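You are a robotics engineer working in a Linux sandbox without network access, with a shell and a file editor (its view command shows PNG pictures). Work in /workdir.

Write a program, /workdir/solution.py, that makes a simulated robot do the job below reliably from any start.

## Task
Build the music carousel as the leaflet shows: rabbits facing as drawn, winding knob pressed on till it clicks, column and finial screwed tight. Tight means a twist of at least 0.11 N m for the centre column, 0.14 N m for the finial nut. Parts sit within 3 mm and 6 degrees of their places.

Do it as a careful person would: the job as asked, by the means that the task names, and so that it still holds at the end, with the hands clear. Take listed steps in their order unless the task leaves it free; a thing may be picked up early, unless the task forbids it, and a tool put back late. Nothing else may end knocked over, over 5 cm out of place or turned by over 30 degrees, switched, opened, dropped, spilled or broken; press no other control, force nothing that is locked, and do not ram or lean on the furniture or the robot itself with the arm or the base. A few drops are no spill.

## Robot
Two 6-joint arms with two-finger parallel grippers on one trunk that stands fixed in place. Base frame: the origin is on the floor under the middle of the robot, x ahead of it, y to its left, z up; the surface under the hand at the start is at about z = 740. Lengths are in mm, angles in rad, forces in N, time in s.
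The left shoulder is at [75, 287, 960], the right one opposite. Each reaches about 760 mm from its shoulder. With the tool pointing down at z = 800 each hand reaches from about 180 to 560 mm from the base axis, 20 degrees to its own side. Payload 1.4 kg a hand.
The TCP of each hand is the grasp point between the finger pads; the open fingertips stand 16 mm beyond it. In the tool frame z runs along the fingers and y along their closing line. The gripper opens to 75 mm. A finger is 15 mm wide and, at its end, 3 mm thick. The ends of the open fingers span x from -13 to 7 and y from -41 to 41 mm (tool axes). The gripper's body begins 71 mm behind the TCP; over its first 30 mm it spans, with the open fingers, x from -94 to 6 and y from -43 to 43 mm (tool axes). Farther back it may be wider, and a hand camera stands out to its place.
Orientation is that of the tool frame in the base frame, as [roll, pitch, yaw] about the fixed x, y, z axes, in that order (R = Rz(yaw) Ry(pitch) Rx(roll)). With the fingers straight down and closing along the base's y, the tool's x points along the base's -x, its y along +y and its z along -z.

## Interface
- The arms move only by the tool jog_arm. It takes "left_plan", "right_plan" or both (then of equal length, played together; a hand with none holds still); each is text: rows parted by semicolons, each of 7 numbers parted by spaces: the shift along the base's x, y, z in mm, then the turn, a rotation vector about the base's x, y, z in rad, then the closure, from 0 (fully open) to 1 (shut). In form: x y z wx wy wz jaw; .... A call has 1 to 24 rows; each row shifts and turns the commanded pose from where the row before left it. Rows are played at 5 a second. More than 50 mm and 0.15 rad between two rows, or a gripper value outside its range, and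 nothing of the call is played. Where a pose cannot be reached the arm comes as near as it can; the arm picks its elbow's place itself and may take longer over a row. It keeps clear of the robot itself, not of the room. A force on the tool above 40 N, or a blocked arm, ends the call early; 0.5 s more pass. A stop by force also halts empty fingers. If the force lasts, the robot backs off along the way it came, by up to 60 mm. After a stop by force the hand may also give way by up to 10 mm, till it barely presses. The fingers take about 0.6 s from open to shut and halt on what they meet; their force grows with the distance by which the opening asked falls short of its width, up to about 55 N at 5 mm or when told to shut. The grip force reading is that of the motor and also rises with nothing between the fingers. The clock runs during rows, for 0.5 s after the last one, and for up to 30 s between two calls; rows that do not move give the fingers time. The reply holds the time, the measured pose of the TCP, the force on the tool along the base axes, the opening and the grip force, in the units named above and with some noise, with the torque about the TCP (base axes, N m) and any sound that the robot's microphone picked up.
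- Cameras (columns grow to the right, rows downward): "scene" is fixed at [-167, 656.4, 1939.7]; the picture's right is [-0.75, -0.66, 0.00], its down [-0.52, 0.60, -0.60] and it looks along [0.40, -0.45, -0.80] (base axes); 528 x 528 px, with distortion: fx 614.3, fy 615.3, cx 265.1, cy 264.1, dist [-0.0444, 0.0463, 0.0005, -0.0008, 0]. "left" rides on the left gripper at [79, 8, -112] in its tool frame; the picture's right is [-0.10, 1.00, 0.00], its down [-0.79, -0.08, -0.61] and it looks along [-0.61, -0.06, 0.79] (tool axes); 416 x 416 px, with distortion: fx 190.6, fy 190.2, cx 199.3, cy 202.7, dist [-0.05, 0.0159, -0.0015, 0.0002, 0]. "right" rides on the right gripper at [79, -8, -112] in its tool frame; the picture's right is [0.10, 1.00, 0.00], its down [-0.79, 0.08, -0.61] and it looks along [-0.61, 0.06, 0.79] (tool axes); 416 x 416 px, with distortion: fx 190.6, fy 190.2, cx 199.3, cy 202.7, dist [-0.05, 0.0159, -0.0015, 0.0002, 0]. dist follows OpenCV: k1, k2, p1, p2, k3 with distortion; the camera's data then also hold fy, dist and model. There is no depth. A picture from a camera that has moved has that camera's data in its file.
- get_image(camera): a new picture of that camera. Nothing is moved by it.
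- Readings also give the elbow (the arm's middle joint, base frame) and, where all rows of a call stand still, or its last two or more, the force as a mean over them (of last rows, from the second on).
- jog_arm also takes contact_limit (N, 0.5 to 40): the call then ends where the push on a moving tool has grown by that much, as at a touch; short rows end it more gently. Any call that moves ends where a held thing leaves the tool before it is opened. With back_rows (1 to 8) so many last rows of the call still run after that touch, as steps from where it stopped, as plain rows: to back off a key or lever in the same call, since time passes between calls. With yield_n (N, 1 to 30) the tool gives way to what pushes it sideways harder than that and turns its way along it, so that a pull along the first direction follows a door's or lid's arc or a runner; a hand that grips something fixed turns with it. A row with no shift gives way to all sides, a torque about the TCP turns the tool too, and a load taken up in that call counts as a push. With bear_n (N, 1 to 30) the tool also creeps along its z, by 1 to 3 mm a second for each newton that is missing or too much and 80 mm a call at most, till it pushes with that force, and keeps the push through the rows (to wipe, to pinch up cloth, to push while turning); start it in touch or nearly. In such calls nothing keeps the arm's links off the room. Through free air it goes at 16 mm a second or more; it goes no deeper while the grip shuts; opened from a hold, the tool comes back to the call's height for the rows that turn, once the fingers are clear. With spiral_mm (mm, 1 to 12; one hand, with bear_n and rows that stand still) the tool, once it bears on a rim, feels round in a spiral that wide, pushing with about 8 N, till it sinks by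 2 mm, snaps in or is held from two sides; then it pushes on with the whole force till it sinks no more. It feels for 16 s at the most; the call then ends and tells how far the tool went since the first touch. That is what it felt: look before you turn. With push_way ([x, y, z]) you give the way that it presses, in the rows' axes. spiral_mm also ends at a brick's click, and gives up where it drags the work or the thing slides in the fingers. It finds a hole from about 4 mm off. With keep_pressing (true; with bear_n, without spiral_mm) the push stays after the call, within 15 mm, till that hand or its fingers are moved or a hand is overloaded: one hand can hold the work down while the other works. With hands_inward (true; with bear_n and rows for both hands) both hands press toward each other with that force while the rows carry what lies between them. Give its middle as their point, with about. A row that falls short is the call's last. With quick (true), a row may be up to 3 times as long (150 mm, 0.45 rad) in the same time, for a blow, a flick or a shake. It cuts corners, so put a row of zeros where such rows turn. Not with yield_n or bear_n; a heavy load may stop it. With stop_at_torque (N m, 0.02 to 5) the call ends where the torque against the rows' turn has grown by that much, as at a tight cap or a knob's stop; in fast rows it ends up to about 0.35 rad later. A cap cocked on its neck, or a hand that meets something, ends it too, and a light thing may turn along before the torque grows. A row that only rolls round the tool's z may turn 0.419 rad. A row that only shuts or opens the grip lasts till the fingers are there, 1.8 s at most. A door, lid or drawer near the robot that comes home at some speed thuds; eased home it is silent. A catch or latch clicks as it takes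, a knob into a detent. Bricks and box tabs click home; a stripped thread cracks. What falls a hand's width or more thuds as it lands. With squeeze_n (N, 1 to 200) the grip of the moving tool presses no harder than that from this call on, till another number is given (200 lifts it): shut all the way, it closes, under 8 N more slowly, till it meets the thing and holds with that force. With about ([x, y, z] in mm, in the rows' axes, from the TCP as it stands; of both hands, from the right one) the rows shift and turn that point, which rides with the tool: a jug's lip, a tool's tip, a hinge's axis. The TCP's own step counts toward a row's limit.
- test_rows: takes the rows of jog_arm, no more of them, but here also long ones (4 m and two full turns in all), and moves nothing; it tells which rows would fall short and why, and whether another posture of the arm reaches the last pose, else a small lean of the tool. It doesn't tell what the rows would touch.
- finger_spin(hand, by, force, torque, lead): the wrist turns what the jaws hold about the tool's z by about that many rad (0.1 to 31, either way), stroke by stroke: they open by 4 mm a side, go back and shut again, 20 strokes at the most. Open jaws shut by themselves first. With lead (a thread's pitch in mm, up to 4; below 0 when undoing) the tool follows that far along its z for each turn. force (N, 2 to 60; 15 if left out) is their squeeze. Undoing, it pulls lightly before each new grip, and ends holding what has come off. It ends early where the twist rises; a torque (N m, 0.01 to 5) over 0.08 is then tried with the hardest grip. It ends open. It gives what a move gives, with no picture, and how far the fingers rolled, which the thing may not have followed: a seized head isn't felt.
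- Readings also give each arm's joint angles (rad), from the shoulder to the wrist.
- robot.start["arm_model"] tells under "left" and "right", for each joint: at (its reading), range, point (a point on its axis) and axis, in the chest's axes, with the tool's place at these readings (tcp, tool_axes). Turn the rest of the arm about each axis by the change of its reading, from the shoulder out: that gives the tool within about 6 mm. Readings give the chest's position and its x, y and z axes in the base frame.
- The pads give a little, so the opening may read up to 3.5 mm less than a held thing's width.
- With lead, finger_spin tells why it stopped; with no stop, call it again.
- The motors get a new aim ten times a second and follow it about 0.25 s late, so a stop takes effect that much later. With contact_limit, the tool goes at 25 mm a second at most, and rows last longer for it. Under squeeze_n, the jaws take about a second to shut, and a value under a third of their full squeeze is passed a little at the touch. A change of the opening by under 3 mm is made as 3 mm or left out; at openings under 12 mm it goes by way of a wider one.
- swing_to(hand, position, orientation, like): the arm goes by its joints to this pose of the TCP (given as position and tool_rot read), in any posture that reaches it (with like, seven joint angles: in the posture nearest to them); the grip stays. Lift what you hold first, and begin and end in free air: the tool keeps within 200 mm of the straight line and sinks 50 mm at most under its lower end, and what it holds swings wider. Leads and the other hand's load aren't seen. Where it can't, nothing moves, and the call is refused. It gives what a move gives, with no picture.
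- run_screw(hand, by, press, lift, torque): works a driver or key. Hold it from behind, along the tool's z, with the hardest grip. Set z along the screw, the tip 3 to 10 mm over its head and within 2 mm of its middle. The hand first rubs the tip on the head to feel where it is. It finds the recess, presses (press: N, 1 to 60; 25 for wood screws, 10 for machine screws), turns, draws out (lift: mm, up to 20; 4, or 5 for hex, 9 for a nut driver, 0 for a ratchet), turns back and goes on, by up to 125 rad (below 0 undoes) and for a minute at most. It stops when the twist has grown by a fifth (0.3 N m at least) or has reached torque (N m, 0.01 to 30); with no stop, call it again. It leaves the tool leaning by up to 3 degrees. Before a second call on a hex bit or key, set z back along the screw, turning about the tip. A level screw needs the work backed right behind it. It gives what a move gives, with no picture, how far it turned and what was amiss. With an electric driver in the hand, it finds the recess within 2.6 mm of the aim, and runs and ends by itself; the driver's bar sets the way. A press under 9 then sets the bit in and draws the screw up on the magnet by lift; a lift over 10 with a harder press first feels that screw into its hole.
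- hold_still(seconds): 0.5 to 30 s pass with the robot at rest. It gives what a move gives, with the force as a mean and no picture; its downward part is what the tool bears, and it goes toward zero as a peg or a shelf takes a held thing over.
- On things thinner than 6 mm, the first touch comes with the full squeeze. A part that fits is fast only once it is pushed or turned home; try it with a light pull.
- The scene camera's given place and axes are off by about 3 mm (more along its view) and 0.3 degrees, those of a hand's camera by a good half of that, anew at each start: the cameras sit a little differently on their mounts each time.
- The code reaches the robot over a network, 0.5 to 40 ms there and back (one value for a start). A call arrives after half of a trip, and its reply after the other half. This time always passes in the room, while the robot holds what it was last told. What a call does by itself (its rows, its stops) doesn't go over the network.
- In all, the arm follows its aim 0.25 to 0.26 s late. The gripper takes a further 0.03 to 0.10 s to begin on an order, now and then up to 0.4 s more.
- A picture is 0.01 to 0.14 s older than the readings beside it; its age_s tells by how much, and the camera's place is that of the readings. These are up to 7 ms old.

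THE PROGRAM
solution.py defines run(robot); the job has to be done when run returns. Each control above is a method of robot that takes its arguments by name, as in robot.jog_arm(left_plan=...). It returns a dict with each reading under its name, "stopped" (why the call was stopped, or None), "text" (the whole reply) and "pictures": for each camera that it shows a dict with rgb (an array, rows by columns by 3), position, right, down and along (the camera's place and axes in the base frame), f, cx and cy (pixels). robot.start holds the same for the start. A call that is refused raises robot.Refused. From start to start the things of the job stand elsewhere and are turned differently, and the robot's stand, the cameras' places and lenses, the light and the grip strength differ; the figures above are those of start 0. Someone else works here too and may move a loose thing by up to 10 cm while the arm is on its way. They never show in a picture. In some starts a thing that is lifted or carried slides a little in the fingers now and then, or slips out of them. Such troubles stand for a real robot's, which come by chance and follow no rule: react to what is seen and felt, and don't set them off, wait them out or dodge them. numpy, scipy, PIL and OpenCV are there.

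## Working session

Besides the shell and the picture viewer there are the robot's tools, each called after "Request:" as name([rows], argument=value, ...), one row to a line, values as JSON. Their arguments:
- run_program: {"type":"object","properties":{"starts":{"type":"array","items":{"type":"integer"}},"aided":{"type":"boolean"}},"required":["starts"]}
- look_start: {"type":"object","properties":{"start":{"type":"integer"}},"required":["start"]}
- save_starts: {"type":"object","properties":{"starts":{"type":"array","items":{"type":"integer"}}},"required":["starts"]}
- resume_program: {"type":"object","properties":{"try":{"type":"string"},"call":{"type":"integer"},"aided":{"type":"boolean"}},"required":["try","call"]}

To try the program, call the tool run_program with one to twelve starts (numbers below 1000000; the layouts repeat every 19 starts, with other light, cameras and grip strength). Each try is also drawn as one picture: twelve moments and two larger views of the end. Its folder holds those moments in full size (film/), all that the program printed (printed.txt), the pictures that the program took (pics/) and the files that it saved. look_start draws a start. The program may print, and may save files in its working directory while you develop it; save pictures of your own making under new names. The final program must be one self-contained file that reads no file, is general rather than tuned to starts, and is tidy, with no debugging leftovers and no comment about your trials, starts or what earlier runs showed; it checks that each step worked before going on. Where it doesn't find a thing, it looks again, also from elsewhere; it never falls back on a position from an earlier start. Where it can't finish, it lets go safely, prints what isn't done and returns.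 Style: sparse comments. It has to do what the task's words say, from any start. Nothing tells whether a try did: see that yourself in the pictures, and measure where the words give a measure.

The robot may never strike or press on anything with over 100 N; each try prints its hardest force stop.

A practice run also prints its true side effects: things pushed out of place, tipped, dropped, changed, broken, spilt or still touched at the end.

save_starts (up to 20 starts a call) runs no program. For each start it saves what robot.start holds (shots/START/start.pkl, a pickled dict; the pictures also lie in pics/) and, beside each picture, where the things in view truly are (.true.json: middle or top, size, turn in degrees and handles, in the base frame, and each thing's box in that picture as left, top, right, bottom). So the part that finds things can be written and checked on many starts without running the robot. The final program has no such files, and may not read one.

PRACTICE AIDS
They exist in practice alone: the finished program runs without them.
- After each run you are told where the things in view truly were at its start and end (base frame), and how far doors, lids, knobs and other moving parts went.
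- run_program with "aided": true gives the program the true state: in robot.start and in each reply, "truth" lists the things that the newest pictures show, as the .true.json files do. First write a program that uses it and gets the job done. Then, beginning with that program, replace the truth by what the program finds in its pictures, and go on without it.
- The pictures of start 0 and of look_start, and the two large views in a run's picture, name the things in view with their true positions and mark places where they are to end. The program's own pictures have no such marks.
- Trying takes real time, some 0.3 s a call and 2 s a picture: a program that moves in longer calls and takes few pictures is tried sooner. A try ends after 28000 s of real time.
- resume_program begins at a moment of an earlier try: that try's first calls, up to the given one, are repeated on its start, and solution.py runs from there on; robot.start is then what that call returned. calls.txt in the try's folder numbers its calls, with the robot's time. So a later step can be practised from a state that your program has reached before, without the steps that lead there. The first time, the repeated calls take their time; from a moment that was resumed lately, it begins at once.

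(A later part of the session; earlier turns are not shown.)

```bash
cd /workdir && cat dev/p4_kin.py dev/p5_world.py dev/p6_find.py
```

```text
# ---------------------------------------------------------------- arm geometry

SIDE = {"left": -1, "right": 1}
FOREARM = np.hypot(245, 60)
LOW = np.array([-2.5, -1.45, 0.45, -1.45, -1.45, -1.98])
HIGH = np.array([2.5, 1.97, 2.97, 1.45, 1.45, 1.98])
STIFFNESS = np.array([80.0, 80, 80, 10, 10, 10]) * 1000
MASSES = (0.0, 1.47, 0.98, 0.47, 0.40, 0.75)


def tool_axes(yaw, tilt):
    """Fingers down, leaning forward by tilt, the camera behind them."""
    return rot([0, 0, yaw]) @ rot([0, np.pi - tilt, 0])


def chain(hand, q):
    """The tool's pose, and the joints' points and axes."""
    p, R = np.array([60, -300 * SIDE[hand], 960.0]), np.eye(3)
    points, axes = [], []
    for angle, k, link in zip(q, (2, 1, 1, 1, 0, 2),
                              ([20, 0, 0], [0, 0, 264], [-60, 0, 245], [0, 0, 74], [0, 0, 0], [44, 0, 166.3])):
        points.append(p)
        axes.append(R[:, k])
        R = R @ rot(np.eye(3)[k] * angle)
        p = p + R @ link
    return pose(R, p), np.array(points), np.array(axes)


def forward(hand, q):
    return chain(hand, q)[0]


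def jacobian(hand, q, point=None):
    T, points, axes = chain(hand, q)
    return np.vstack([np.cross(axes, (T[:3, 3] if point is None else point) - points).T, axes.T])


def joints(hand, T):
    """Joint angles for a tool pose; the arm is stretched toward a pose that it can't reach."""
    c = apply(T, [-44, 0, -166.3]) - [60, -300 * SIDE[hand], 960]
    heading = np.arctan2(c[1], c[0])
    M = rot([0, 0, -heading]) @ T[:3, :3]
    pitch = np.arctan2(M[0, 2], M[2, 2]) % (2 * np.pi)
    r, h = np.hypot(c[0], c[1]) - 20 - 74 * np.sin(pitch), c[2] - 74 * np.cos(pitch)
    bend = np.arccos(np.clip((r * r + h * h - 264 ** 2 - FOREARM ** 2) / (2 * 264 * FOREARM), -1, 1))
    shoulder = np.arctan2(r, h) - np.arctan2(FOREARM * np.sin(bend), 264 + FOREARM * np.cos(bend))
    elbow = bend + np.arctan2(60, 245)
    M = rot([0, -pitch, 0]) @ M
    sway = np.arctan2(-M[1, 2], M[2, 2])
    M = rot([-sway, 0, 0]) @ M
    return np.array([heading, shoulder, elbow, pitch - shoulder - elbow, sway, np.arctan2(M[1, 0], M[0, 0])])


def reach(hand, T, point=(0, 0, 0)):
    """Joint angles within their range. Where the arm falls short, the tool leans outward about its point."""
    q, pivot = joints(hand, T), at(*apply(T, point))
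    step = pivot @ pose(rot([0.01 * np.sin(q[0]), -0.01 * np.cos(q[0]), 0]), np.zeros(3)) @ inv(pivot)
    for _ in range(70):
        if q[2] >= LOW[2] and q[3] <= HIGH[3]:
            break
        T = step @ T
        q = joints(hand, T)
    return np.clip(q, LOW, HIGH)


def weight_torques(hand, q):
    T, points, axes = chain(hand, q)
    ends = np.vstack([points, apply(T, [-44, 0, -20])])
    middles = (ends[:-1] + ends[1:]) / 2
    return np.array([sum(axes[j] @ np.cross(middles[k] - points[j], [0, 0, -0.00981 * MASSES[k]])
                         for k in range(j, 6)) for j in range(6)])




# ---------------------------------------------------------------- where things are

def spread(xy, z=0.03, tilt=0.02, yaw=0.0):
    """Standard deviations of a pose, from millimetres and degrees."""
    return np.array([xy, xy, z, tilt * DEG, tilt * DEG, yaw * DEG])


class Thing:
    """A part or a camera. Its pose is held in the frame of what carries it."""
    ESTIMATES = ("parent", "local", "shown", "seen")

    def __init__(self, kind, parent, local, shape=None):
        self.kind, self.parent, self.local, self.shape = kind, parent, local, shape or SHAPES.get(kind)
        self.index = np.arange(0)
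        self.shown, self.seen = 0.0, 0.0

    def pose(self):
        return self.local if self.parent is None else self.parent.pose() @ self.local

    def shift(self, d):
        self.local = nudged(self.local, d)

    def rides_on(self, other):
        return self is other or isinstance(self.parent, Thing) and self.parent.rides_on(other)

    def twists(self, size):
        """The motion about the base's origin for a unit change of each estimated number."""
        M = np.zeros((6, size)) if self.parent is None else self.parent.twists(size)
        if len(self.index):
            R = np.eye(3) if self.parent is None else self.parent.pose()[:3, :3]
            M[:, self.index] = np.block([[R, np.cross(self.pose()[:3, 3], R.T).T], [np.zeros((3, 3)), R]])
        return M


class World:
    """One Kalman filter over the things, the cameras and the arms' errors, fed with edges."""

    def __init__(self):
        self.nodes, self.things, self.cov = [], [], np.zeros((0, 0))
        self.random = np.random.default_rng(0)

    def enrol(self, node, sigma):
        node.index = len(self.cov) + np.arange(len(sigma))
        self.cov = block_diag(self.cov, np.diag(np.square(sigma)))
        self.nodes.append(node)
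        if getattr(node, "shape", None):
            self.things.append(node)
        return node

    def loosen(self, thing, sigma, pivot=None):
        """Allows for a shift, and for a turn about a pivot given in the carrier's frame."""
        A = np.diag(sigma)
        if pivot is not None:
            A[:3, 3:] = np.cross(A[3:, 3:], thing.local[:3, 3] - pivot).T
        self.cov[np.ix_(thing.index, thing.index)] += A @ A.T

    def put(self, thing, parent, local, sigma, pivot=None):
        thing.parent, thing.local = parent, local
        self.cov[thing.index] = self.cov[:, thing.index] = 0
        self.loosen(thing, sigma, pivot)

    def evolve(self, node, keep, sigma):
        """Lets a node's numbers fade to a share of themselves and take on new noise."""
        self.cov[node.index] *= keep[:, None]
        self.cov[:, node.index] *= keep
        self.cov[node.index, node.index] += np.square(sigma)

    def shift(self, d):
        for node in self.nodes:
            if d[node.index].any():
                node.shift(d[node.index])

    def linearise(self, view, camera, things, wanted):
        """The edges to expect, and how their pixels move with the estimated numbers."""
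        eye, items = camera.pose(), [(t.shape, t.pose()) for t in things]
        e = Edges(view, eye, items, [things.index(t) for t in wanted])
        size = len(self.cov)
        J, own = np.zeros((len(e.uv), 2, size)), camera.twists(size)
        for k in np.unique(e.item):
            m = e.item == k
            P = apply(items[k][1], e.point[m])
            g = np.stack([view.project(apply(inv(eye), P + 0.01 * d)) - e.uv[m] for d in np.eye(3)], -1) / 0.01
            J[m] = np.concatenate([g, np.cross(P[:, None], g)], -1) @ (things[k].twists(size) - own)
        return e, J

    def search(self, view, e, J):
        """The likeliest change of the estimate, where it's too unsure for the edges to be matched at once."""
        values, vectors = np.linalg.eigh(self.cov)
        root = vectors * np.sqrt(np.maximum(values, 0))
        share = e.trust / np.sqrt(20 + np.bincount(e.item, e.trust)[e.item])
        chosen = self.random.choice(len(share), min(260, len(share)), False, share / share.sum())
        few, A = e.subset(chosen), (J[chosen] @ root).reshape(-1, len(root))
        _, sizes, ways = np.linalg.svd(A / np.sqrt(len(chosen)), full_matrices=False)
        count = min(8, (sizes > 0.8).sum())
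        if count == 0 or sizes[0] < 1.5:
            return np.zeros(len(root))
        sizes, ways = sizes[:count], ways[:count]
        A = A @ ways.T
        Z = self.random.normal(size=(int(min(6000, 100 * np.prod(1 + sizes[:3] / 2))), count)) * 1.3
        Z[0] = 0
        for pixels in (3.0, 2.0, 1.3, 0.8, 0.5, 0):
            merit = np.concatenate([few.score(view, few.uv + (z @ A.T).reshape(len(z), -1, 2)).sum(1)
                                    for z in np.array_split(Z, len(Z) // 300 + 1)]) - 0.5 * (Z ** 2).sum(1)
            best = Z[np.argsort(-merit)[:16]]
            Z = np.vstack([best, np.repeat(best, 25, 0)
                           + self.random.normal(size=(25 * len(best), count)) * np.minimum(pixels / sizes, 0.7)])
        return root @ ways.T @ best[0]

    def observe(self, view, camera, wanted, screens=()):
        """Fits the estimate to a picture, and notes for each thing how much of it showed and matched."""
        things = self.things + list(screens)
        for thing in wanted:
            thing.shown = thing.seen = 0.0
        e, J = self.linearise(view, camera, things, wanted)
        if e.trust.sum() < 5:
            return
        moved = self.search(view, e, J)
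        self.shift(moved)
        belief = np.ones(len(things))
        for reach in (4.0, 3.0, 2.0):
            e, J = self.linearise(view, camera, things, wanted)
            offset, weight = e.match(view, e.uv, reach)
            J = np.einsum("ni,nik->nk", e.normal, J)
            active = np.nonzero(np.abs(J).sum(0) > 1e-6)[0]
            J, P = J[:, active], self.cov[:, active]
            counted = weight * belief[e.item] / (1 + np.bincount(e.item, weight)[e.item] / 60) / 0.5 ** 2
            miss = offset
            for _ in range(5):
                w = counted / (1 + (miss / (0.3 * reach)) ** 2)
                H = J.T @ (J * w[:, None])
                gain = P @ np.linalg.inv(np.eye(len(active)) + H @ P[active])
                total = gain @ (J.T @ (w * (offset + J @ moved[active])))
                miss = offset - J @ (total - moved)[active]
            self.shift(total - moved)
            moved = total
            shown = np.bincount(e.item, e.trust, len(things))
            seen = np.bincount(e.item, weight * (np.abs(miss) < 1.1), len(things)) / (shown + 1e-6)
            belief = np.clip((seen - 0.12) / 0.2, 0, 1)
        self.cov = self.cov - gain @ H @ P.T
        self.cov = (self.cov + self.cov.T) / 2
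        for thing, a, b in zip(things, shown, seen):
            if thing in wanted:
                thing.shown, thing.seen = a, b

    def family(self, body):
        return [thing for thing in self.things if thing.rides_on(body)]

    def matched(self, body):
        """How much edge of a thing and its load the last picture should have shown, and how much it did."""
        return np.array([(t.shown, t.shown * t.seen) for t in self.family(body)]).sum(0)

    def save(self):
        return self.cov.copy(), [{name: getattr(node, name) for name in node.ESTIMATES} for node in self.nodes]

    def restore(self, saved):
        self.cov = saved[0].copy()
        for node, values in zip(self.nodes, saved[1]):
            vars(node).update(values)

    def recheck(self, view, camera, screens, body, sigma, gain, least=0.35, pivot=None):
        """Tries whether a thing has moved by about sigma, and keeps that if gain times as much of it then fits."""
        saved, (expected, before), was = self.save(), self.matched(body), body.local
        self.loosen(body, sigma, pivot)
        self.observe(view, camera, self.family(body), screens)
        shown, seen = self.matched(body)
        better = seen > max(gain * before + 2, least * max(shown, 0.8 * expected))
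        log("  moved" if better else "  stays", body.kind, before, seen, shown, gap(body.local, was) * [1, 1, 1, 57, 57, 57])
        if not better:
            self.restore(saved)
        return better

    def clearance(self, P, skip=()):
        """How near the points come to the table or to a thing."""
        least = P[:, 2].min() - TABLE
        for thing in self.things:
            if thing not in skip:
                Q = apply(inv(thing.pose()), P)
                middle, radius = thing.shape.ball
                Q = Q[np.linalg.norm(Q - middle, axis=1) < radius + min(least, 40)]
                if len(Q):
                    least = min(least, thing.shape.distance(Q).min())
        return least


# ---------------------------------------------------------------- finding things

CELL = 4.0
GRID = np.stack(np.meshgrid(np.arange(100, 860, CELL), np.arange(-1050, 1050, CELL), indexing="ij"), -1)


def tints(rgb):
    """Log red and log blue against green, and log brightness."""
    c = np.log(np.asarray(rgb, np.float32) + 6)
    return np.stack([c[..., 0] - c[..., 1], c[..., 2] - c[..., 1], c.mean(-1)], -1)


def materials(t):
    """How much each pixel looks like the table, a tray, the deck and the case."""
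    kinds = ((PINE, (0.07, 0.1, 0.5)), (BLUE, (0.1, 0.13, 0.7)), (GREEN, (0.15, 0.2, 0.6)),
             (np.multiply(WALNUT, 0.8), (0.13, 0.2, 0.5)))
    return [np.exp(-0.5 * (((t - tints(c)) / width) ** 2).sum(-1) ** 2 / 4).astype(np.float32) for c, width in kinds]


def table_map(view, camera, height):
    """The materials that a picture shows over the grid, at a height above the table."""
    P = apply(inv(camera), np.dstack([GRID, np.full(GRID.shape[:2], TABLE + height)]))
    uv = view.project(P)
    shown = view.inside(uv, 1) & (P[..., 2] > 0.6 * np.hypot(P[..., 0], P[..., 1]))
    t = tints(sample(view.rgb, uv))
    wood = shown & (GRID[..., 0] > 210) & (t[..., 0] - t[..., 1] > 0.33) & (t[..., 2] > np.median(t[shown, 2]) - 0.3)
    if wood.sum() < 200:
        return np.zeros((4, *shown.shape), np.float32)
    return np.array(materials(t - np.median(t[wood], 0) + tints(PINE))) * shown


def table_ends(cameras):
    """How far to each side the table is seen to reach. Beyond that there may be a wall."""
    shown = np.max([table_map(view, camera, 0).sum(0) for view, camera in cameras], 0)
    near = (GRID[:, 0, 0] > 220) & (GRID[:, 0, 0] < 560)
    ys = np.r_[0, GRID[0, :, 1][(shown[near] > 0.8).mean(0) > 0.3]]
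    return {"left": ys.max(), "right": -ys.min()}


def locate(family, cameras):
    """The pose at which the case or a tray, with its load, best fits the pictures."""
    items = [(t.shape, at(z=TABLE) @ inv(family[0].pose()) @ t.pose()) for t in family]
    kinds = [t.kind for t in family]
    height, half = (8, 60) if kinds[0] != "case" else (45 if "deck" in kinds else 20, 34)
    maps = np.mean([table_map(view, camera, height) for view, camera in cameras], 0)
    u = np.arange(-half, half + 1) * CELL
    X, Y = np.meshgrid(u, u, indexing="ij")
    rays = unit(np.c_[X.ravel(), Y.ravel(), np.full(X.size, -5000.0)])
    _, colour, who = trace(items, at(z=TABLE + 5000), rays)
    body = (who >= 0).reshape(X.shape).astype(np.uint8)
    near = cv2.dilate(body, np.ones((9, 9))) > 0
    drawn = np.array(materials(tints(colour).reshape(*X.shape, 3))) * near
    stencils = (2 * drawn - drawn.sum(0)).astype(np.float32)
    best = (-np.inf, None)
    for yaw in np.arange(-140, -39, 3.0):
        turn = cv2.getRotationMatrix2D((half, half), yaw, 1)
        fit = sum(cv2.matchTemplate(m, cv2.warpAffine(s, turn, X.shape), cv2.TM_CCORR) for m, s in zip(maps, stencils))
        i, j = np.unravel_index(fit.argmax(), fit.shape)
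        if fit[i, j] > best[0]:
            best = fit[i, j], at(*GRID[i + half, j + half], TABLE, yaw * DEG)
    return best[1]


class Comparison:
    """A picture held against how the known things would look without one of them."""
    WIDTH = np.array([0.14, 0.2, 0.5])

    def __init__(self, view, camera, things, part):
        self.view, self.camera, self.shape = view, camera, part.shape
        things = [thing for thing in things if thing is not part]
        self.uv = np.stack(np.meshgrid(*(np.arange(1, n - 1, 1.5) for n in view.size)), -1)
        self.rays = view.rays(self.uv.reshape(-1, 2))
        self.far, self.behind, who = trace([(t.shape, t.pose()) for t in things], camera, self.rays)
        self.hits = apply(camera, self.rays * self.far[:, None])
        on_table = (self.hits[:, 0] > 205) & ((self.hits[:, 0] < 660) | (who >= 0))
        plain = np.array([t.kind not in ("canopy", "finger", "palm") for t in things] + [True])[who]
        self.valid = (self.far < 500) & on_table & plain
        self.tints = tints(sample(view.rgb, self.uv).reshape(-1, 3))
        if self.valid.any():
            self.tints -= np.median((self.tints - tints(self.behind))[self.valid], 0)
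        self.unlike = self.distance(slice(None), self.behind)

    def distance(self, pixels, colour):
        return np.linalg.norm((self.tints[pixels] - tints(colour)) / self.WIDTH, axis=1)

    def evidence(self, T):
        """From -1 to 1 for each pixel that the part would cover at T: whether it looks like the part."""
        middle, radius = self.shape.ball
        o = apply(inv(self.camera) @ T, middle)
        i = np.nonzero(o @ o - (self.rays @ o) ** 2 < radius ** 2)[0]
        far, colour, who = trace([(self.shape, T)], self.camera, self.rays[i])
        shown = (who == 0) & (far < self.far[i])
        i, colour = i[shown], colour[shown]
        like = np.minimum(self.distance(i, colour), self.distance(i, 0.75 * colour + 0.25 * self.behind[i]))
        return np.clip(np.minimum(self.unlike[i], 3) - like, -1, self.valid[i])

    def mask(self):
        """The pixels that have one of the part's colours and that nothing known explains."""
        colours = {tuple(c[6:]) for c in self.shape.cones} | {tuple(c) for _, c in self.shape.hulls}
        like = np.min([self.distance(slice(None), share * 0.85 * np.array(c) + (1 - share) * self.behind)
                       for c in colours for share in (1, 0.75)], 0)
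        behind = self.behind.reshape(*self.uv.shape[:2], 3)
        unlike = np.min([self.distance(slice(None), np.roll(behind, (i, j), (0, 1)).reshape(-1, 3))
                         for i in (-1, 0, 1) for j in (-1, 0, 1)], 0)
        mask = self.valid & (like < 2) & (unlike > like + 0.5)
        return cv2.morphologyEx(mask.reshape(behind.shape[:2]).astype(np.uint8), cv2.MORPH_OPEN, np.ones((2, 2)))

    def patches(self):
        """For each patch of the mask: the ray to it, the height behind it and its area."""
        count, labels = cv2.connectedComponents(cv2.dilate(self.mask(), np.ones((3, 3))))
        for k in range(1, count):
            i = np.nonzero(labels.ravel() == k)[0]
            area = ((1.5 * self.far[i] / self.view.f[0]) ** 2 * self.rays[i, 2] ** 3).sum()
            yield self.camera[:3, :3] @ unit(self.rays[i].mean(0)), np.percentile(self.hits[i, 2], 40), area

    def polished(self, T, pivot, ways, steps):
        """T, nudged about a pivot along the ways for as long as that fits better, with its merit."""
        score = self.evidence(T).sum()
        for step in steps:
            centre = at(*apply(T, pivot))
            tries = [centre @ nudged(at(), sign * step * way) @ inv(centre) @ T for way in ways for sign in (-1, 1)]
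            score, T = max([(score, T)] + [(self.evidence(U).sum(), U) for U in tries], key=lambda g: g[0])
        return score, T

    def resting(self, ray, floor, heading, topples):
        """The pose, standing or lying, in which the part best explains a patch, with its merit."""
        eye, (middle, radius) = self.camera[:3, 3], self.shape.ball
        guesses = []
        for tip in (0, 0.5, -0.5) if topples else (0,):
            for yaw in np.arange(0, 360, 15) * DEG:
                R = rot([0, 0, heading + yaw]) @ rot([tip * np.pi, 0, 0])
                centre = eye + ray * (floor - ((self.shape.outline - middle) @ R[2]).min() - eye[2]) / ray[2]
                T = pose(R, centre - R @ middle)
                guesses.append((self.evidence(T).sum(), 0.95 if tip else 0.95 + 0.05 * np.cos(yaw), T))
        ways, results = np.diag([radius, radius, 0, 0, 0, 1])[[0, 1, 5]], []
        for _, handicap, T in sorted(guesses, key=lambda g: -g[0] * g[1])[:6]:
            score, T = self.polished(T, middle, ways, (0.3, 0.15, 0.15, 0.07, 0.04))
            results.append((score * handicap, T))
        return max(results, key=lambda g: g[0])

    def guesses(self, places, topples):
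        """Where the picture may show the part, with the merits: near one of the places, or on a patch."""
        patches = sorted(self.patches(), key=lambda patch: -patch[2])[:4]
        found = [self.resting(ray, floor, yaw_of(places[0]), topples) for ray, floor, _ in patches]
        ways = np.diag([15, 15, 0, 1, 1, 0])[[0, 1, 3, 4]]
        found += [self.polished(T, np.zeros(3), ways, (0.15, 0.1, 0.05, 0.03)) for T in places]
        return sorted((g for g in found if g[0] > 8 and self.evidence(g[1]).mean() > 0.25), key=lambda g: -g[0])


class Imprint:
    """How a held part looks from the hand's camera, which stays the same unless the part slides."""
    SLIDES = np.r_[0, np.arange(-5, 14.1, 0.5)]

    def __init__(self, view, camera, things, part):
        corners = np.clip(view.project(apply(inv(camera) @ part.pose(), part.shape.outline)), 8, view.size - 8)
        uv = np.stack(np.meshgrid(*map(np.arange, np.floor(corners.min(0)), corners.max(0) + 1)), -1)
        rays = view.rays(uv.reshape(-1, 2))
        far, _, who = trace([(t.shape, t.pose()) for t in things], camera, rays)
        inner = cv2.erode((who == things.index(part)).reshape(uv.shape[:2]).astype(np.uint8), np.ones((3, 3)))
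        self.points = (rays * far[:, None])[inner.ravel() > 0]
        self.marks = self.texture(view, self.points)

    @staticmethod
    def texture(view, points):
        t = tints(view.rgb)
        t -= cv2.GaussianBlur(t, (1, 0), 0, sigmaY=2.5)
        return np.tanh(sample(t, view.project(points)) / (0.07, 0.125, 0.225))

    def slide(self, view, way):
        """How far the part has slid along a way, in the camera's axes, since the last picture."""
        found = self.texture(view, self.points + self.SLIDES[:, None, None] * way)
        sizes = np.sqrt((found ** 2).sum((1, 2)) * (self.marks ** 2).sum()) + 1e-6
        misfit = 1.03 - (found * self.marks).sum((1, 2)) / sizes
        slide = self.SLIDES[misfit.argmin()]
        if abs(slide) < 1.5 or misfit[0] < 1.4 * misfit.min():
            return 0.0
        self.points = self.points + slide * way
        return slide
```

```bash
cd /workdir && cat dev/p7_arm.py
```

```text
# ---------------------------------------------------------------- arms

FRICTION = np.array([1.5, 5, 3.5, 2, 2.3, 2]) / 1000
# The true joint angles differ from the readings by a fixed part, a wandering part, flex under weight and backlash.
FIXED, WANDER = np.array([20, 20, 20, 35, 35, 35]) / 1000, np.array([2, 2, 2, 4, 4, 4]) / 1000
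FLEX, BACKLASH = np.array([0, 1, 1, 4, 4, 0]) / 1000, np.array([1.5, 0.3, 0.3, 1, 1.5, 1.5]) / 1000
PLAY = 0.0025
PADS = (0, 0, 10)


class Trouble(Exception):
    pass


class Arm:
    """An arm with its camera. Poses are true ones: the readings, corrected by what the pictures have shown."""
    ESTIMATES = ("errors",)

    def __init__(self, robot, world, hand):
        self.robot, self.world, self.hand, side = robot, world, hand, SIDE[hand]
        self.errors = np.r_[np.zeros(18), PLAY, np.zeros(5)]
        world.enrol(self, np.r_[FIXED, WANDER, FLEX, BACKLASH])
        self.play, self.lead, self.travelled = np.zeros((3, 6))
        self.q, self.held, self.imprint, self.width, self.jaw = None, None, None, 0.0, 0.0
        self.touching = self.clicked = False
        self.fingers = [Thing("finger", self, at(), finger_shape(s, s != side)) for s in (-1, 1)]
        self.gripper = self.fingers + [Thing("palm", self, at(), palm_shape(side))]
        self.read(robot.start)
        self.command = forward(hand, self.q)
        self.mount = inv(self.command) @ View(robot.start["pictures"][hand]).given
        self.camera = world.enrol(Thing("camera", self, self.mount), spread(1.4, 1.4, 0.2, 0.2))

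    def terms(self, q, play):
        return np.hstack([np.eye(6), np.eye(6), np.diag(weight_torques(self.hand, q)), -np.diag(play)])

    def angles(self):
        return self.q + self.basis @ self.errors

    def pose(self):
        return forward(self.hand, self.angles())

    def shift(self, d):
        self.errors = self.errors + d

    def twists(self, size):
        M = np.zeros((6, size))
        M[:, self.index] = jacobian(self.hand, self.angles(), np.zeros(3)) @ self.basis
        return M

    def played(self, play, step):
        return np.clip(play + step / PLAY, -1, 1)

    def note(self, q):
        if self.q is not None:
            self.play = self.played(self.play, q - self.q)
            self.travelled = self.travelled + np.abs(q - self.q)
        self.q, self.basis = q, self.terms(q, self.play)

    def read(self, reply):
        self.reply, self.opening = reply, reply[self.hand + "_opening"]
        R = Rotation.from_euler("xyz", reply[self.hand + "_tool_rot"]).as_matrix()
        self.note(joints(self.hand, pose(R, reply[self.hand + "_position"])))
        for finger, side in zip(self.fingers, (-1, 1)):
            finger.local = at(0, side * self.opening / 2)
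        self.clicked |= any(line.startswith("heard") and ("snap" in line or "click" in line)
                            for line in reply["text"].splitlines())

    def look(self, calibrate=False):
        view = View(self.robot.get_image(camera=self.hand)["pictures"][self.hand])
        self.note(joints(self.hand, view.given @ inv(self.mount)))
        keep = np.ones(24)
        keep[6:12] = np.exp(-norm(self.travelled) / 1.5 - 0.004)
        self.world.evolve(self, keep, np.r_[np.zeros(6), WANDER, np.zeros(12)] * np.sqrt(1 - keep ** 2))
        self.errors, self.travelled = self.errors * keep, np.zeros(6)
        if self.held:
            down = unit(-self.pose()[2, :3] * [1, 0, 1])
            slide = self.imprint.slide(view, down @ self.mount[:3, :3])
            if slide:
                log("SLID", self.held.kind, slide)
                self.held.shift(np.r_[slide * down, 0, 0, 0])
                self.world.loosen(self.held, spread(0.2, 0.6, 0.5), PADS)
        if calibrate:
            self.world.observe(view, self.camera, self.gripper, self.gripper)
        self.world.observe(view, self.camera, self.world.things, self.gripper)
        return view

    def trim(self, excess):
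        """Learns by how much the joints trail their command, unless the tool is held up by something."""
        miss = jacobian(self.hand, self.q)[:3] @ excess
        share = 0.1 if -unit(miss) @ self.force() > 3 else 1 if norm(miss) > 2 else 0.6
        self.command = forward(self.hand, joints(self.hand, self.command) - share * excess)

    def follow(self, path, rest=1, **options):
        """Plays a row for each set of true joint angles, leading each joint by its friction and by the load."""
        rows, before, play = [], self.q, self.play
        lag = joints(self.hand, self.command) - self.lead - before
        excess = lag - np.clip(lag, -FRICTION, FRICTION)
        if path and not self.touching:
            self.trim(excess)
        lag -= excess
        for goal, load in path:
            moving = goal - before - self.terms(goal, play) @ self.errors
            play = self.played(play, moving * (1 + 3 * (np.abs(moving) > 0.001)))
            q = goal - self.terms(goal, play) @ self.errors
            lag, before = np.clip(lag + 2 * (q - before), -FRICTION, FRICTION), q
            self.lead = jacobian(self.hand, q).T @ load / STIFFNESS
            d = gap(forward(self.hand, np.clip(q + lag + self.lead, LOW - 0.07, HIGH + 0.07)), self.command)
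            pieces = int(max(norm(d[:3]) / 49, norm(d[3:]) / 0.147)) + 1
            for _ in range(pieces):
                rows.append(np.r_[np.round(d[:3] / pieces, 1), np.round(d[3:] / pieces, 3)])
                self.command = nudged(self.command, rows[-1])
        return self.play_rows(rows + [np.zeros(6)] * rest, **options)

    def play_rows(self, rows, **options):
        """Whether the rows were played to their end, and not stopped by the twist."""
        cause = ""
        for i in range(0, len(rows), 24):
            plan = ";".join(" ".join(f"{v:.3f}" for v in (*row, self.jaw)) for row in rows[i:i + 24])
            self.read(self.robot.jog_arm(**{self.hand + "_plan": plan}, **options))
            cause = self.reply["stopped"] or "out of reach" * ("out of reach" in self.reply["text"])
            if cause:
                self.command, self.lead = forward(self.hand, self.q), np.zeros(6)
                break
        if self.held and (self.opening < self.width / 2 or "left the tool" in cause):
            part, self.held = self.held, None
            self.world.put(part, None, part.pose(), np.zeros(6))
            raise Trouble(f"the {part.kind} has slipped out")
        if cause and "torque" not in cause:
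            raise Trouble(f"the {self.hand} arm was stopped: {cause}")
        return not cause

    def solve(self, T, point):
        """Joint angles for T. A small step sideways is left to the wrist, as the first joint has backlash."""
        q, first = reach(self.hand, T, point), self.angles()[0]
        if abs(q[0] - first) < 0.004:
            J = jacobian(self.hand, q, apply(T, point)) * np.array([1, 1, 1, 8, 8, 8])[:, None]
            q += np.r_[1, -np.linalg.lstsq(J[:, 1:], J[:, 0], rcond=None)[0]] * (first - q[0])
        return q

    def straight(self, start, T, pace, point=PADS, push=0.0):
        """A straight path at about pace mm a row, which ends pushing down with a force."""
        d = gap(T, start)
        count = int(max(norm(d[:3]), norm(d[3:]) * 250) / pace) + 1
        load = np.r_[0, 0, -push, np.cross(T[:3, :3] @ point, [0, 0, -push])]
        return [(self.solve(nudged(start, d * u), point), load * u) for u in np.arange(1, count + 1) / count]

    def arc(self, a, b):
        """A path between two sets of joint angles that starts and ends gently."""
        d = gap(forward(self.hand, b), forward(self.hand, a))
        count = int(max(norm(d[:3]) / 28, np.abs(b - a).max() / 0.085, norm(d[3:]) / 0.085)) + 2
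        return [(a + (b - a) * u, np.zeros(6)) for u in (1 - np.cos(np.pi * np.arange(1, count + 1) / count)) / 2]

    def line(self, T, pace=12.0, point=PADS, push=0.0, rest=1):
        self.follow(self.straight(self.pose(), T, pace, point, push), rest)

    def relax(self):
        self.touching = False
        self.line(self.pose())

    def grip(self, opening, squeeze=25):
        self.jaw = float(np.clip(1 - opening / 75, 0, 1))
        self.follow([], 2, squeeze_n=squeeze)

    def force(self):
        return np.array(self.reply[self.hand + "_contact_force"])

    def twist(self):
        """The mean torque about the vertical that the resting tool bears."""
        readings = []
        for _ in range(3):
            self.read(self.robot.hold_still(seconds=0.5))
            readings.append(self.reply[self.hand + "_moment"][2])
        return np.mean(readings)
```

```bash
cd /workdir && sed -n 1,380p dev/p8_job.py
```

```text
# ---------------------------------------------------------------- the job

# How a part is held: its width there, where the fingers close, how low their tips go, and how hard they press.
HOLDS = {
    "case": (8, (91, 0), 22, 25),
    "movement": (6, (0, 0), 34, 40), "large gear": (18.4, (0, 0), 5.5, 25), "small gear": (15.8, (0, 0), 5.5, 25),
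    "deck": (25.7, SPINDLE, 12.3, 30), "tree": (22.6, (0, 0), 17, 25), "knob": (22.2, (0, 0), 4, 25),
    "turntable": (22, (0, 0), 8, 30), "column": (21.8, (0, 0), 50, 30), "rabbit": (10, (0, 0), 23, 35),
    "pole": (7.2, (0, 0), 50, 50), "canopy": (22.4, (0, 0), 25.5, 30), "finial": (20.6, (0, 0), 2.5, 30),
}
# How a part that lies on its side is held: its width there, how far off its axis, and where along it.
SIDE_HOLDS = {
    "movement": (6, 0, (45, 36)), "tree": (22.6, 0, (27, 22, 32)), "knob": (22.2, 0, (9,)),
    "rabbit": (8.5, 6, (40, 42, 44, 45)), "column": (21.8, 0, (58, 66, 44, 28, 10)),
    "pole": (7.2, 0, (54, 61, 44, 33, 20, 8)), "finial": (20.6, 0, (6,)),
}
# How far above its seat a part first meets it, and above which height it isn't down.
ENTRIES = {
    "movement": (4.6, 2.4), "large gear": (64, 4), "small gear": (14, 4), "deck": (50, 2.8), "tree": (8, 3.5),
    "knob": (12.5, 5), "turntable": (30, 3.5), "column": (8, 4), "rabbit": (7, 3), "pole": (10.4, 4),
    "canopy": (43, 3), "finial": (3, 1.8),
}
TIGHT = {"column": 0.11, "finial": 0.14}
FREE_TURNING = ("tree", "knob", "column", "pole", "finial")
SLIDE = np.array([1, 0.2, 3, 0.5 * DEG, 3 * DEG, 4 * DEG])
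CREEP = np.array([0.15, 0.05, 0.15, 0.1 * DEG, 0.35 * DEG, 0.3 * DEG])
Way = namedtuple("Way", "cost arm hold seat", defaults=(np.inf, None, None, None))


def hold_pose(x, y, floor, yaw, tilt):
    """The tool's pose in a part's frame, with the pads' ends on the line x, y and their lowest corner at floor."""
    R = tool_axes(yaw, tilt)
    low = (np.array([(FRONT, 0, 14), (2, 0, TIP), (-4, 0, TIP), (-19, 0, 0)]) @ R.T)[:, 2].min()
    return pose(R, [*((x, y) - (R @ [-1.5, 0, 10])[:2]), floor - low])


def lies(T):
    return lean(T) > 50 * DEG


def widths(kind, T):
    """How wide a part at T is between the fingers, and how wide they open for it."""
    return SIDE_HOLDS[kind][0] + np.array([0, 9]) if lies(T) else HOLDS[kind][0] + np.array([0, 14])


def side_holds(kind, T):
    width, aside, places = SIDE_HOLDS[kind]
    heading, lowest = np.arctan2(T[1, 2], T[0, 2]), apply(T, SHAPES[kind].outline)[:, 2].min()
    for place, roll, yaw, tilt in product(places, (0, -14, 14) if width > 20 else (0,), (0, np.pi),
                                          (-38, -32, -15, 0, 14, 25, 34)):
        x, y, z = apply(T, [aside, 0, place])
        hold = (inv(T) @ at(x, y, z, heading) @ pose(rot([roll * DEG, 0, 0]), np.zeros(3))
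                @ hold_pose(0, 0, -min(z - lowest - 1, 7 - abs(roll) / 5), yaw, tilt * DEG))
        P = apply(hold, gripper_points(width + 4))
        covered = kind != "rabbit" or ((np.abs(P[:, 1]) < 3) & (P[:, 2] < 38)).any()
        if covered and SHAPES[kind].distance(P).min() > 0:
            yield hold, (tilt / 30) ** 2 + (roll / 8) ** 2 + abs(place - places[0]) / 15


def holds_for(kind, T):
    """The ways to hold a part that is at T, each with a cost."""
    _, (x, y), floor, _ = HOLDS[kind]
    if kind == "case":
        return [(hold_pose(side * x, y, floor, np.pi / 2, tilt * DEG), (tilt / 15) ** 2 + (y / 50) ** 2)
                for side in (-1, 1) for y in (-40, -20, 0) for tilt in (0, 10, 20, 30)]
    if lies(T):
        return list(side_holds(kind, T))
    yaws, shifts = ((0, 180), (0, -5, 5)) if kind == "rabbit" else (range(0, 360, 15), (0,))
    return [(hold_pose(x + shift, y, floor, yaw * DEG, tilt * DEG), (tilt / 14) ** 2 + (shift / 8) ** 2)
            for yaw in yaws for shift in shifts for tilt in range(-28, 43, 7)]


def turned(parent, local, step=30):
    """A seat, turned every way about its axis."""
    return [Thing("seat", parent, local @ at(yaw=turn * DEG)) for turn in range(0, 360, step)]


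def heading_of(tool):
    return np.arctan2(-tool[1, 0], -tool[0, 0])


def base_of(arm):
    return np.array([60, -300 * SIDE[arm.hand], 0])


def strain(arm, T, lift):
    """How awkward it is for an arm to be at T and above it."""
    q = np.array([joints(arm.hand, above(T, h)) for h in (0, lift)])
    room = np.minimum(q - LOW, HIGH - q).min(0)
    if room.min() < 0.01:
        return np.inf
    return 12 * (np.maximum(0.37 - room, 0) ** 2).sum() + 0.35 * q[0, 5] ** 2 + q[0, 4] ** 2


class Job:
    def __init__(self, robot):
        self.robot, self.world = robot, World()
        self.arms = [Arm(robot, self.world, hand) for hand in SIDE]
        self.scene = self.world.enrol(Thing("camera", None, View(robot.start["pictures"]["scene"]).given),
                                      spread(3.5, 4, 0.3, 0.3))
        self.parts, self.bodies, self.known, self.origins = {}, [], [], {}
        self.ends = table_ends(self.first_views())
        for name in ("case", *LAYOUT):
            body = self.world.enrol(Thing(name, None, at(z=TABLE)), np.zeros(6))
            self.bodies.append(body)
            for kind, x, y in LAYOUT.get(name, ()):
                part = self.world.enrol(Thing(kind, body, at(x, y, 5)), spread(0.4, yaw=0.5))
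                self.parts.setdefault(kind, []).append(part)
        self.case = self.bodies[0]

    def first_views(self):
        return [(view, view.given) for view in map(View, self.robot.start["pictures"].values())]

    # -------- moving about

    def nearest(self, spot):
        return min(self.arms, key=lambda arm: norm((spot - base_of(arm))[:2]))

    def travel(self, arm, T, margin=18):
        """Goes to T over whatever stands between."""
        P, start = gripper_points(max(arm.opening, 75 * (1 - arm.jaw))), arm.pose()
        if arm.held:
            P = np.vstack([P, apply(arm.held.local, arm.held.shape.outline)])
        for height in np.arange(min(start[2, 3], T[2, 3]), 1060, 12):
            ends = [above(end, max(height - end[2, 3], 0)) for end in (start, T)]
            a, b = (reach(arm.hand, end, PADS) for end in ends)
            count = int(norm(start[:3, 3] - T[:3, 3]) / 20 + np.abs(a - b).max() / 0.3) + 2
            if all(self.world.clearance(apply(forward(arm.hand, a + (b - a) * u), P), [arm.held]) > margin
                   for u in np.linspace(0, 1, count)):
                break
        up = arm.straight(start, ends[0], 20) if height > start[2, 3] + 1 else []
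        down = arm.straight(ends[1], T, 16) if height > T[2, 3] + 1 else []
        arm.follow(up + arm.arc(a, b) + down)

    def park(self, arm):
        """Draws an arm in and turns it aside, but not past the table's end."""
        fits = [a for a in np.arange(0, 1.5, 0.05) if 285 * np.sin(a) + 48 * np.cos(a) < self.ends[arm.hand] - 340]
        heading = -SIDE[arm.hand] * max(fits, default=0)
        T = pose(tool_axes(heading, 0), base_of(arm) + [175 * np.cos(heading), 175 * np.sin(heading), 985])
        if norm(gap(T, arm.pose())[:3]) > 25:
            self.travel(arm, T)

    def settle(self, arm, goal, point, within, pace=6.0):
        """Moves till a point of the tool lies where goal() wants it, going by the readings."""
        for _ in range(3):
            arm.line(goal(), pace, point)
            miss = apply(goal(), point) - apply(arm.pose(), point)
            log("  settle", miss)
            if norm(miss * [1, 1, 0.4]) < within:
                break
        if norm(miss) > 12:
            raise Trouble(f"the {arm.hand} arm doesn't get to where it should")

    def align(self, arm, goal, point, within, tries=3):
        """The same, going by pictures."""
        for _ in range(tries):
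            self.settle(arm, goal, point, 0.8 * within)
            self.look(arm)
            miss = apply(goal(), point) - apply(arm.pose(), point)
            log("align", miss)
            if norm(miss * [1, 1, 0.4]) < within:
                break

    # -------- seeing

    def look(self, arm):
        """Takes a picture, and follows what has been pushed aside or has slid in the fingers."""
        view = arm.look()
        sight = (view, arm.camera, arm.gripper)
        for body in self.bodies:
            shown, seen = self.world.matched(body)
            if body.parent is None and shown > 150 and seen < 0.45 * shown:
                log("poor", body.kind, shown, seen)
                if not self.world.recheck(*sight, body, spread(5, yaw=4), 1.4) and seen < 0.25 * shown:
                    self.world.recheck(*sight, body, spread(30, yaw=12), 2)
        if arm.held and arm.held.seen < 0.4 and arm.held.kind != "pole":
            self.world.recheck(*sight, arm.held, SLIDE, 1.8, 0.55, PADS)
        return view

    def overview(self):
        for arm in self.arms:
            self.park(arm)
        return View(self.robot.get_image(camera="scene")["pictures"]["scene"])

    def survey(self):
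        log("ends", self.ends)
        view = self.overview()
        for body in self.bodies:
            self.find(body, view, self.first_views())

    def fits(self, body, view, camera, screens, cameras, sigma):
        """Whether a picture bears out where the pictures of cameras put the case or a tray."""
        saved = self.world.save()
        self.world.put(body, None, locate(self.world.family(body), cameras), sigma)
        self.world.observe(view, camera, self.world.family(body), screens)
        shown, seen = self.world.matched(body)
        log("located", body.kind, body.local[:2, 3], yaw_of(body.local) / DEG, shown, seen)
        if seen > 0.55 * shown + 10:
            return True
        self.world.restore(saved)
        return False

    def find(self, body, view, others):
        """Finds the case or a tray in the scene camera's picture, or else looks for it with the hands."""
        scene = [(view, self.scene.pose())]
        if (self.fits(body, view, self.scene, (), scene, spread(10, yaw=3))
                or self.fits(body, view, self.scene, (), scene + others, spread(20, yaw=7))):
            return
        guess = locate(self.world.family(body), scene + others)[:3, 3]
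        for spot in (guess, *([500, y, TABLE] for y in (0, -300, 300, -600))):
            arm = self.nearest(spot)
            if abs(spot[1]) < self.ends[arm.hand] - 150:
                self.ready(arm, spot)
                self.travel(arm, self.viewpoint(arm, spot, 0, 0.3, 1000))
                view = arm.look()
                if self.fits(body, view, arm.camera, arm.gripper, [(view, arm.camera.pose())], spread(14, yaw=5)):
                    return
        raise Trouble(f"the {body.kind} can't be found")

    def viewpoint(self, arm, spot, turn=0.0, tilt=0.0, z=950):
        base = base_of(arm)
        heading = np.arctan2(*(spot - base)[1::-1])
        wanted = norm((spot - base)[:2]) - 50
        out = np.clip(wanted, 190, 400)
        tilt += np.clip((wanted - out) / 250, 0, 0.4)
        T = pose(tool_axes(heading + turn, tilt), base + [out * np.cos(heading), out * np.sin(heading), z])
        while self.world.clearance(apply(T, gripper_points(75))) < 25:
            T = above(T, 10)
        return T

    def beside(self, arm, part):
        """A pose from which a part shows from another side than now."""
        T = above(arm.pose(), 15)
        pivot = at(*part.pose()[:3, 3])
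        ways = [pivot @ at(yaw=turn) @ inv(pivot) @ T for turn in (-0.9, -0.6, 0.6, 0.9)] + [T]
        return min(ways, key=lambda U: min(strain(arm, U, 0), 50) + 20 * (U is T))

    def ready(self, arm, spot):
        """Clears the way for an arm. At its first use it views the kit from three sides, which shows its errors."""
        for other in self.arms:
            if other is not arm:
                self.park(other)
        if arm not in self.known:
            for turn, tilt, z in ((0, 0, 950), (0.5, 0.25, 930), (-0.5, 0.1, 910)):
                self.travel(arm, self.viewpoint(arm, spot, turn, tilt, z))
                arm.look(calibrate=True)
            self.known.append(arm)

    def present(self, arm, view, part):
        evidence = Comparison(view, arm.camera.pose(), self.world.things + arm.gripper, part).evidence(part.pose())
        return evidence.mean() if len(evidence) > 8 else 0.0

    # -------- taking hold

    def choose(self, part, start, seats, rise):
        """The arm, hold and seat that are easiest to reach at both ends and leave the gripper clear."""
        def crowding(T, hold, P):
            room = min(self.world.clearance(apply(above(T @ hold, h), P), [part]) for h in (3 * lies(T), 15))
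            return 3 * max(4 - room, 0) + 0.05 * max(12 - room, 0) if room > 0.5 else np.inf

        def hidden(arm, hold, seat):
            sight = np.linspace(seat.pose()[:3, 3], (seat.pose() @ hold @ arm.mount)[:3, 3], 25) + [0, 0, 12]
            return part.kind == "pole" and self.world.clearance(sight, [part, seat.parent]) < 6
        best, (width, opening) = Way(), widths(part.kind, start)
        wide, narrow = gripper_points(opening), gripper_points(width + 6)
        firsts = [Way(cost + strain(arm, start @ hold, 25 if lies(start) else 60), arm, hold)
                  for hold, cost in holds_for(part.kind, start) for arm in self.arms]
        for cost, arm, hold, _ in sorted(firsts, key=lambda way: way.cost):
            if cost >= best.cost:
                break
            ways = [Way(cost + 1.5 * strain(arm, seat.pose() @ hold, rise), arm, hold, seat) for seat in seats]
            ways = sorted((way for way in ways if way.cost < best.cost), key=lambda way: way.cost)
            tight = crowding(start, hold, wide) if ways else 0
            for way in ways:
                if way.cost + tight < best.cost:
                    total = way.cost + max(tight, crowding(way.seat.pose(), hold, narrow)) + 2 * hidden(*way[1:])
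                    best = way._replace(cost=total) if total < best.cost else best
        return best

    def take(self, arm, part, hold):
        def goal(height=0.0):
            return above(part.pose() @ hold, height)
        width, opening = widths(part.kind, part.pose())
        outline = apply(part.pose(), part.shape.outline) - goal()[:3, 3]
        clear = outline[np.hypot(*outline.T[:2]) < 50, 2].max() + TIP
        self.ready(arm, part.pose()[:3, 3])
        arm.jaw = 1 - opening / 75
        self.travel(arm, goal(clear + 30))
        self.world.loosen(part, spread(1, yaw=1))
        view = self.look(arm)
        log("seen", part.kind, part.seen, part.shown, self.present(arm, view, part))
        if part.seen < 0.4 and not self.world.recheck(view, arm.camera, arm.gripper, part, spread(6, yaw=10), 1.6):
            if self.present(arm, view, part) < (0.3 if part.seen < 0.15 else 0):
                raise Trouble(f"the {part.kind} isn't where it was")
        if strain(arm, goal(), 10) == np.inf:
            raise Trouble(f"the {part.kind} is out of reach")
        self.settle(arm, lambda: goal(clear + 4), PADS, 3.5, 10)
        self.align(arm, lambda: goal(0.5), PADS, 1.4)
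        arm.grip(0, HOLDS[part.kind][3])
        if abs(arm.opening - width + 1) > 3:
            raise Trouble(f"the {part.kind} isn't between the fingers")
        self.world.loosen(part, spread(0.7, tilt=1 if part.kind == "pole" else 0.2, yaw=1))
        arm.imprint = Imprint(arm.look(), arm.camera.pose(), self.world.things + arm.gripper, part)
        local, planned = inv(arm.pose()) @ part.pose(), inv(hold)
        log("grip", arm.opening, width, gap(local, planned) * [1, 1, 1, 57, 57, 57], part.seen)
        local = pose(rot(gap(local, planned)[3:] * [0, 1, 0]) @ planned[:3, :3], local[:3, 3])
        local[1, 3] = planned[1, 3]
        self.origins[part] = Thing("seat", part.parent, part.local)
        self.world.put(part, arm, local, np.array([0.3, 0.2, 0.3, 0.5 * DEG, 0.8 * DEG, 1.0 * DEG]), PADS)
        arm.held, arm.width = part, arm.opening

    def release(self, arm, parent, local, sigma):
        arm.relax()
        part, arm.held = arm.held, None
        self.world.put(part, parent, local, sigma)
        arm.grip(arm.opening + (7 if part.kind == "rabbit" else 10))

    def draw_case(self, case):
        """Slides the case, by a wall, to where the hands can stand upright over it."""
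        T, trays = self.case.pose(), self.bodies[1:]
        outline = self.case.shape.outline[::3] * [1, 1, 0] + [0, 0, 8]

        def effort(p):
            far = [min(max(norm((tray.pose()[:3, 3] - base_of(arm))[:2]) - 450, 0) ** 2 / 4
                       + max(norm(p - base_of(arm)[:2]) - 385, 0) ** 2 for arm in self.arms) for tray in trays]
            return far[0] + 2 * far[1] + 3 * norm(p - T[:2, 3])
        spots = [np.array([x, y]) for x in np.arange(335, 470, 15) for y in T[1, 3] + np.arange(-120, 121, 10)]
        for spot in sorted(spots, key=effort):
            if effort(spot) > effort(T[:2, 3]) - 1500:
                return
            if all(self.world.clearance(apply(at(*(spot + u * (T[:2, 3] - spot)), TABLE, yaw_of(T)), outline)
                                        + [0, 0, 2], [self.case]) > 9 for u in (0, 0.2, 0.4, 0.6)):
                break
        log("spot", spot)
        goal = Thing("seat", None, at(*spot, TABLE, yaw_of(T)))
        _, arm, hold, _ = self.choose(self.case, T, [goal], 40)
        if not arm:
            raise Trouble("the case is out of reach")
        self.take(arm, self.case, hold)
        arm.touching = True
        arm.line(goal.pose() @ hold, 12)
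        beyond = np.clip(gap(goal.pose() @ hold, arm.pose())[:2], -25, 25)
        arm.line(at(*beyond) @ goal.pose() @ hold, 8)
        self.set_down_case(arm)
        arm.line(above(arm.pose(), 70), 14)
        self.look(arm)
        log("case", self.case.pose()[:3, 3], yaw_of(self.case.pose()) / DEG, self.case.seen)

    def set_down_case(self, arm):
        T = upright(self.case.pose())
        T[2, 3] = TABLE
        self.release(arm, None, T, spread(4, yaw=3))

    # -------- fitting a part

    def unsettle(self, base):
        """Allows for the play of what takes a part. The turntable turns and rocks at a touch."""
        if base:
            self.world.loosen(base, spread(0.2, 0.1, 1, 1.8) if base.kind == "turntable" else spread(0.12, yaw=0.07))

    def carry(self, part, way, entry):
        _, arm, hold, seat = way
        log("way", part.kind, way.cost, arm.hand, *[np.r_[np.arcsin((T @ hold)[2, 0]) / -DEG, joints(arm.hand, T @ hold)].round(1)
                                                     for T in (part.pose(), seat.pose())])
        self.take(arm, part, hold)
        arm.line(above(arm.pose(), 22), 6)
        self.look(arm)
        log("held", part.seen, part.shown, gap(part.local, inv(hold)) * [1, 1, 1, 57, 57, 57], arm.opening)
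        self.world.loosen(part, CREEP, PADS)
        self.unsettle(seat.parent)
        self.world.loosen(self.case, spread(0.5, yaw=0.3))
        self.travel(arm, above(seat.pose() @ inv(part.local), entry + 20))
        self.look(arm)
        log("held", part.seen, part.shown, gap(part.local, inv(hold)) * [1, 1, 1, 57, 57, 57], arm.opening)

    def insert(self, arm, seat, entry, down):
        """Lowers the held part into its seat. Where it catches, it is jiggled, or lifted and aimed anew."""
        part = arm.held
```

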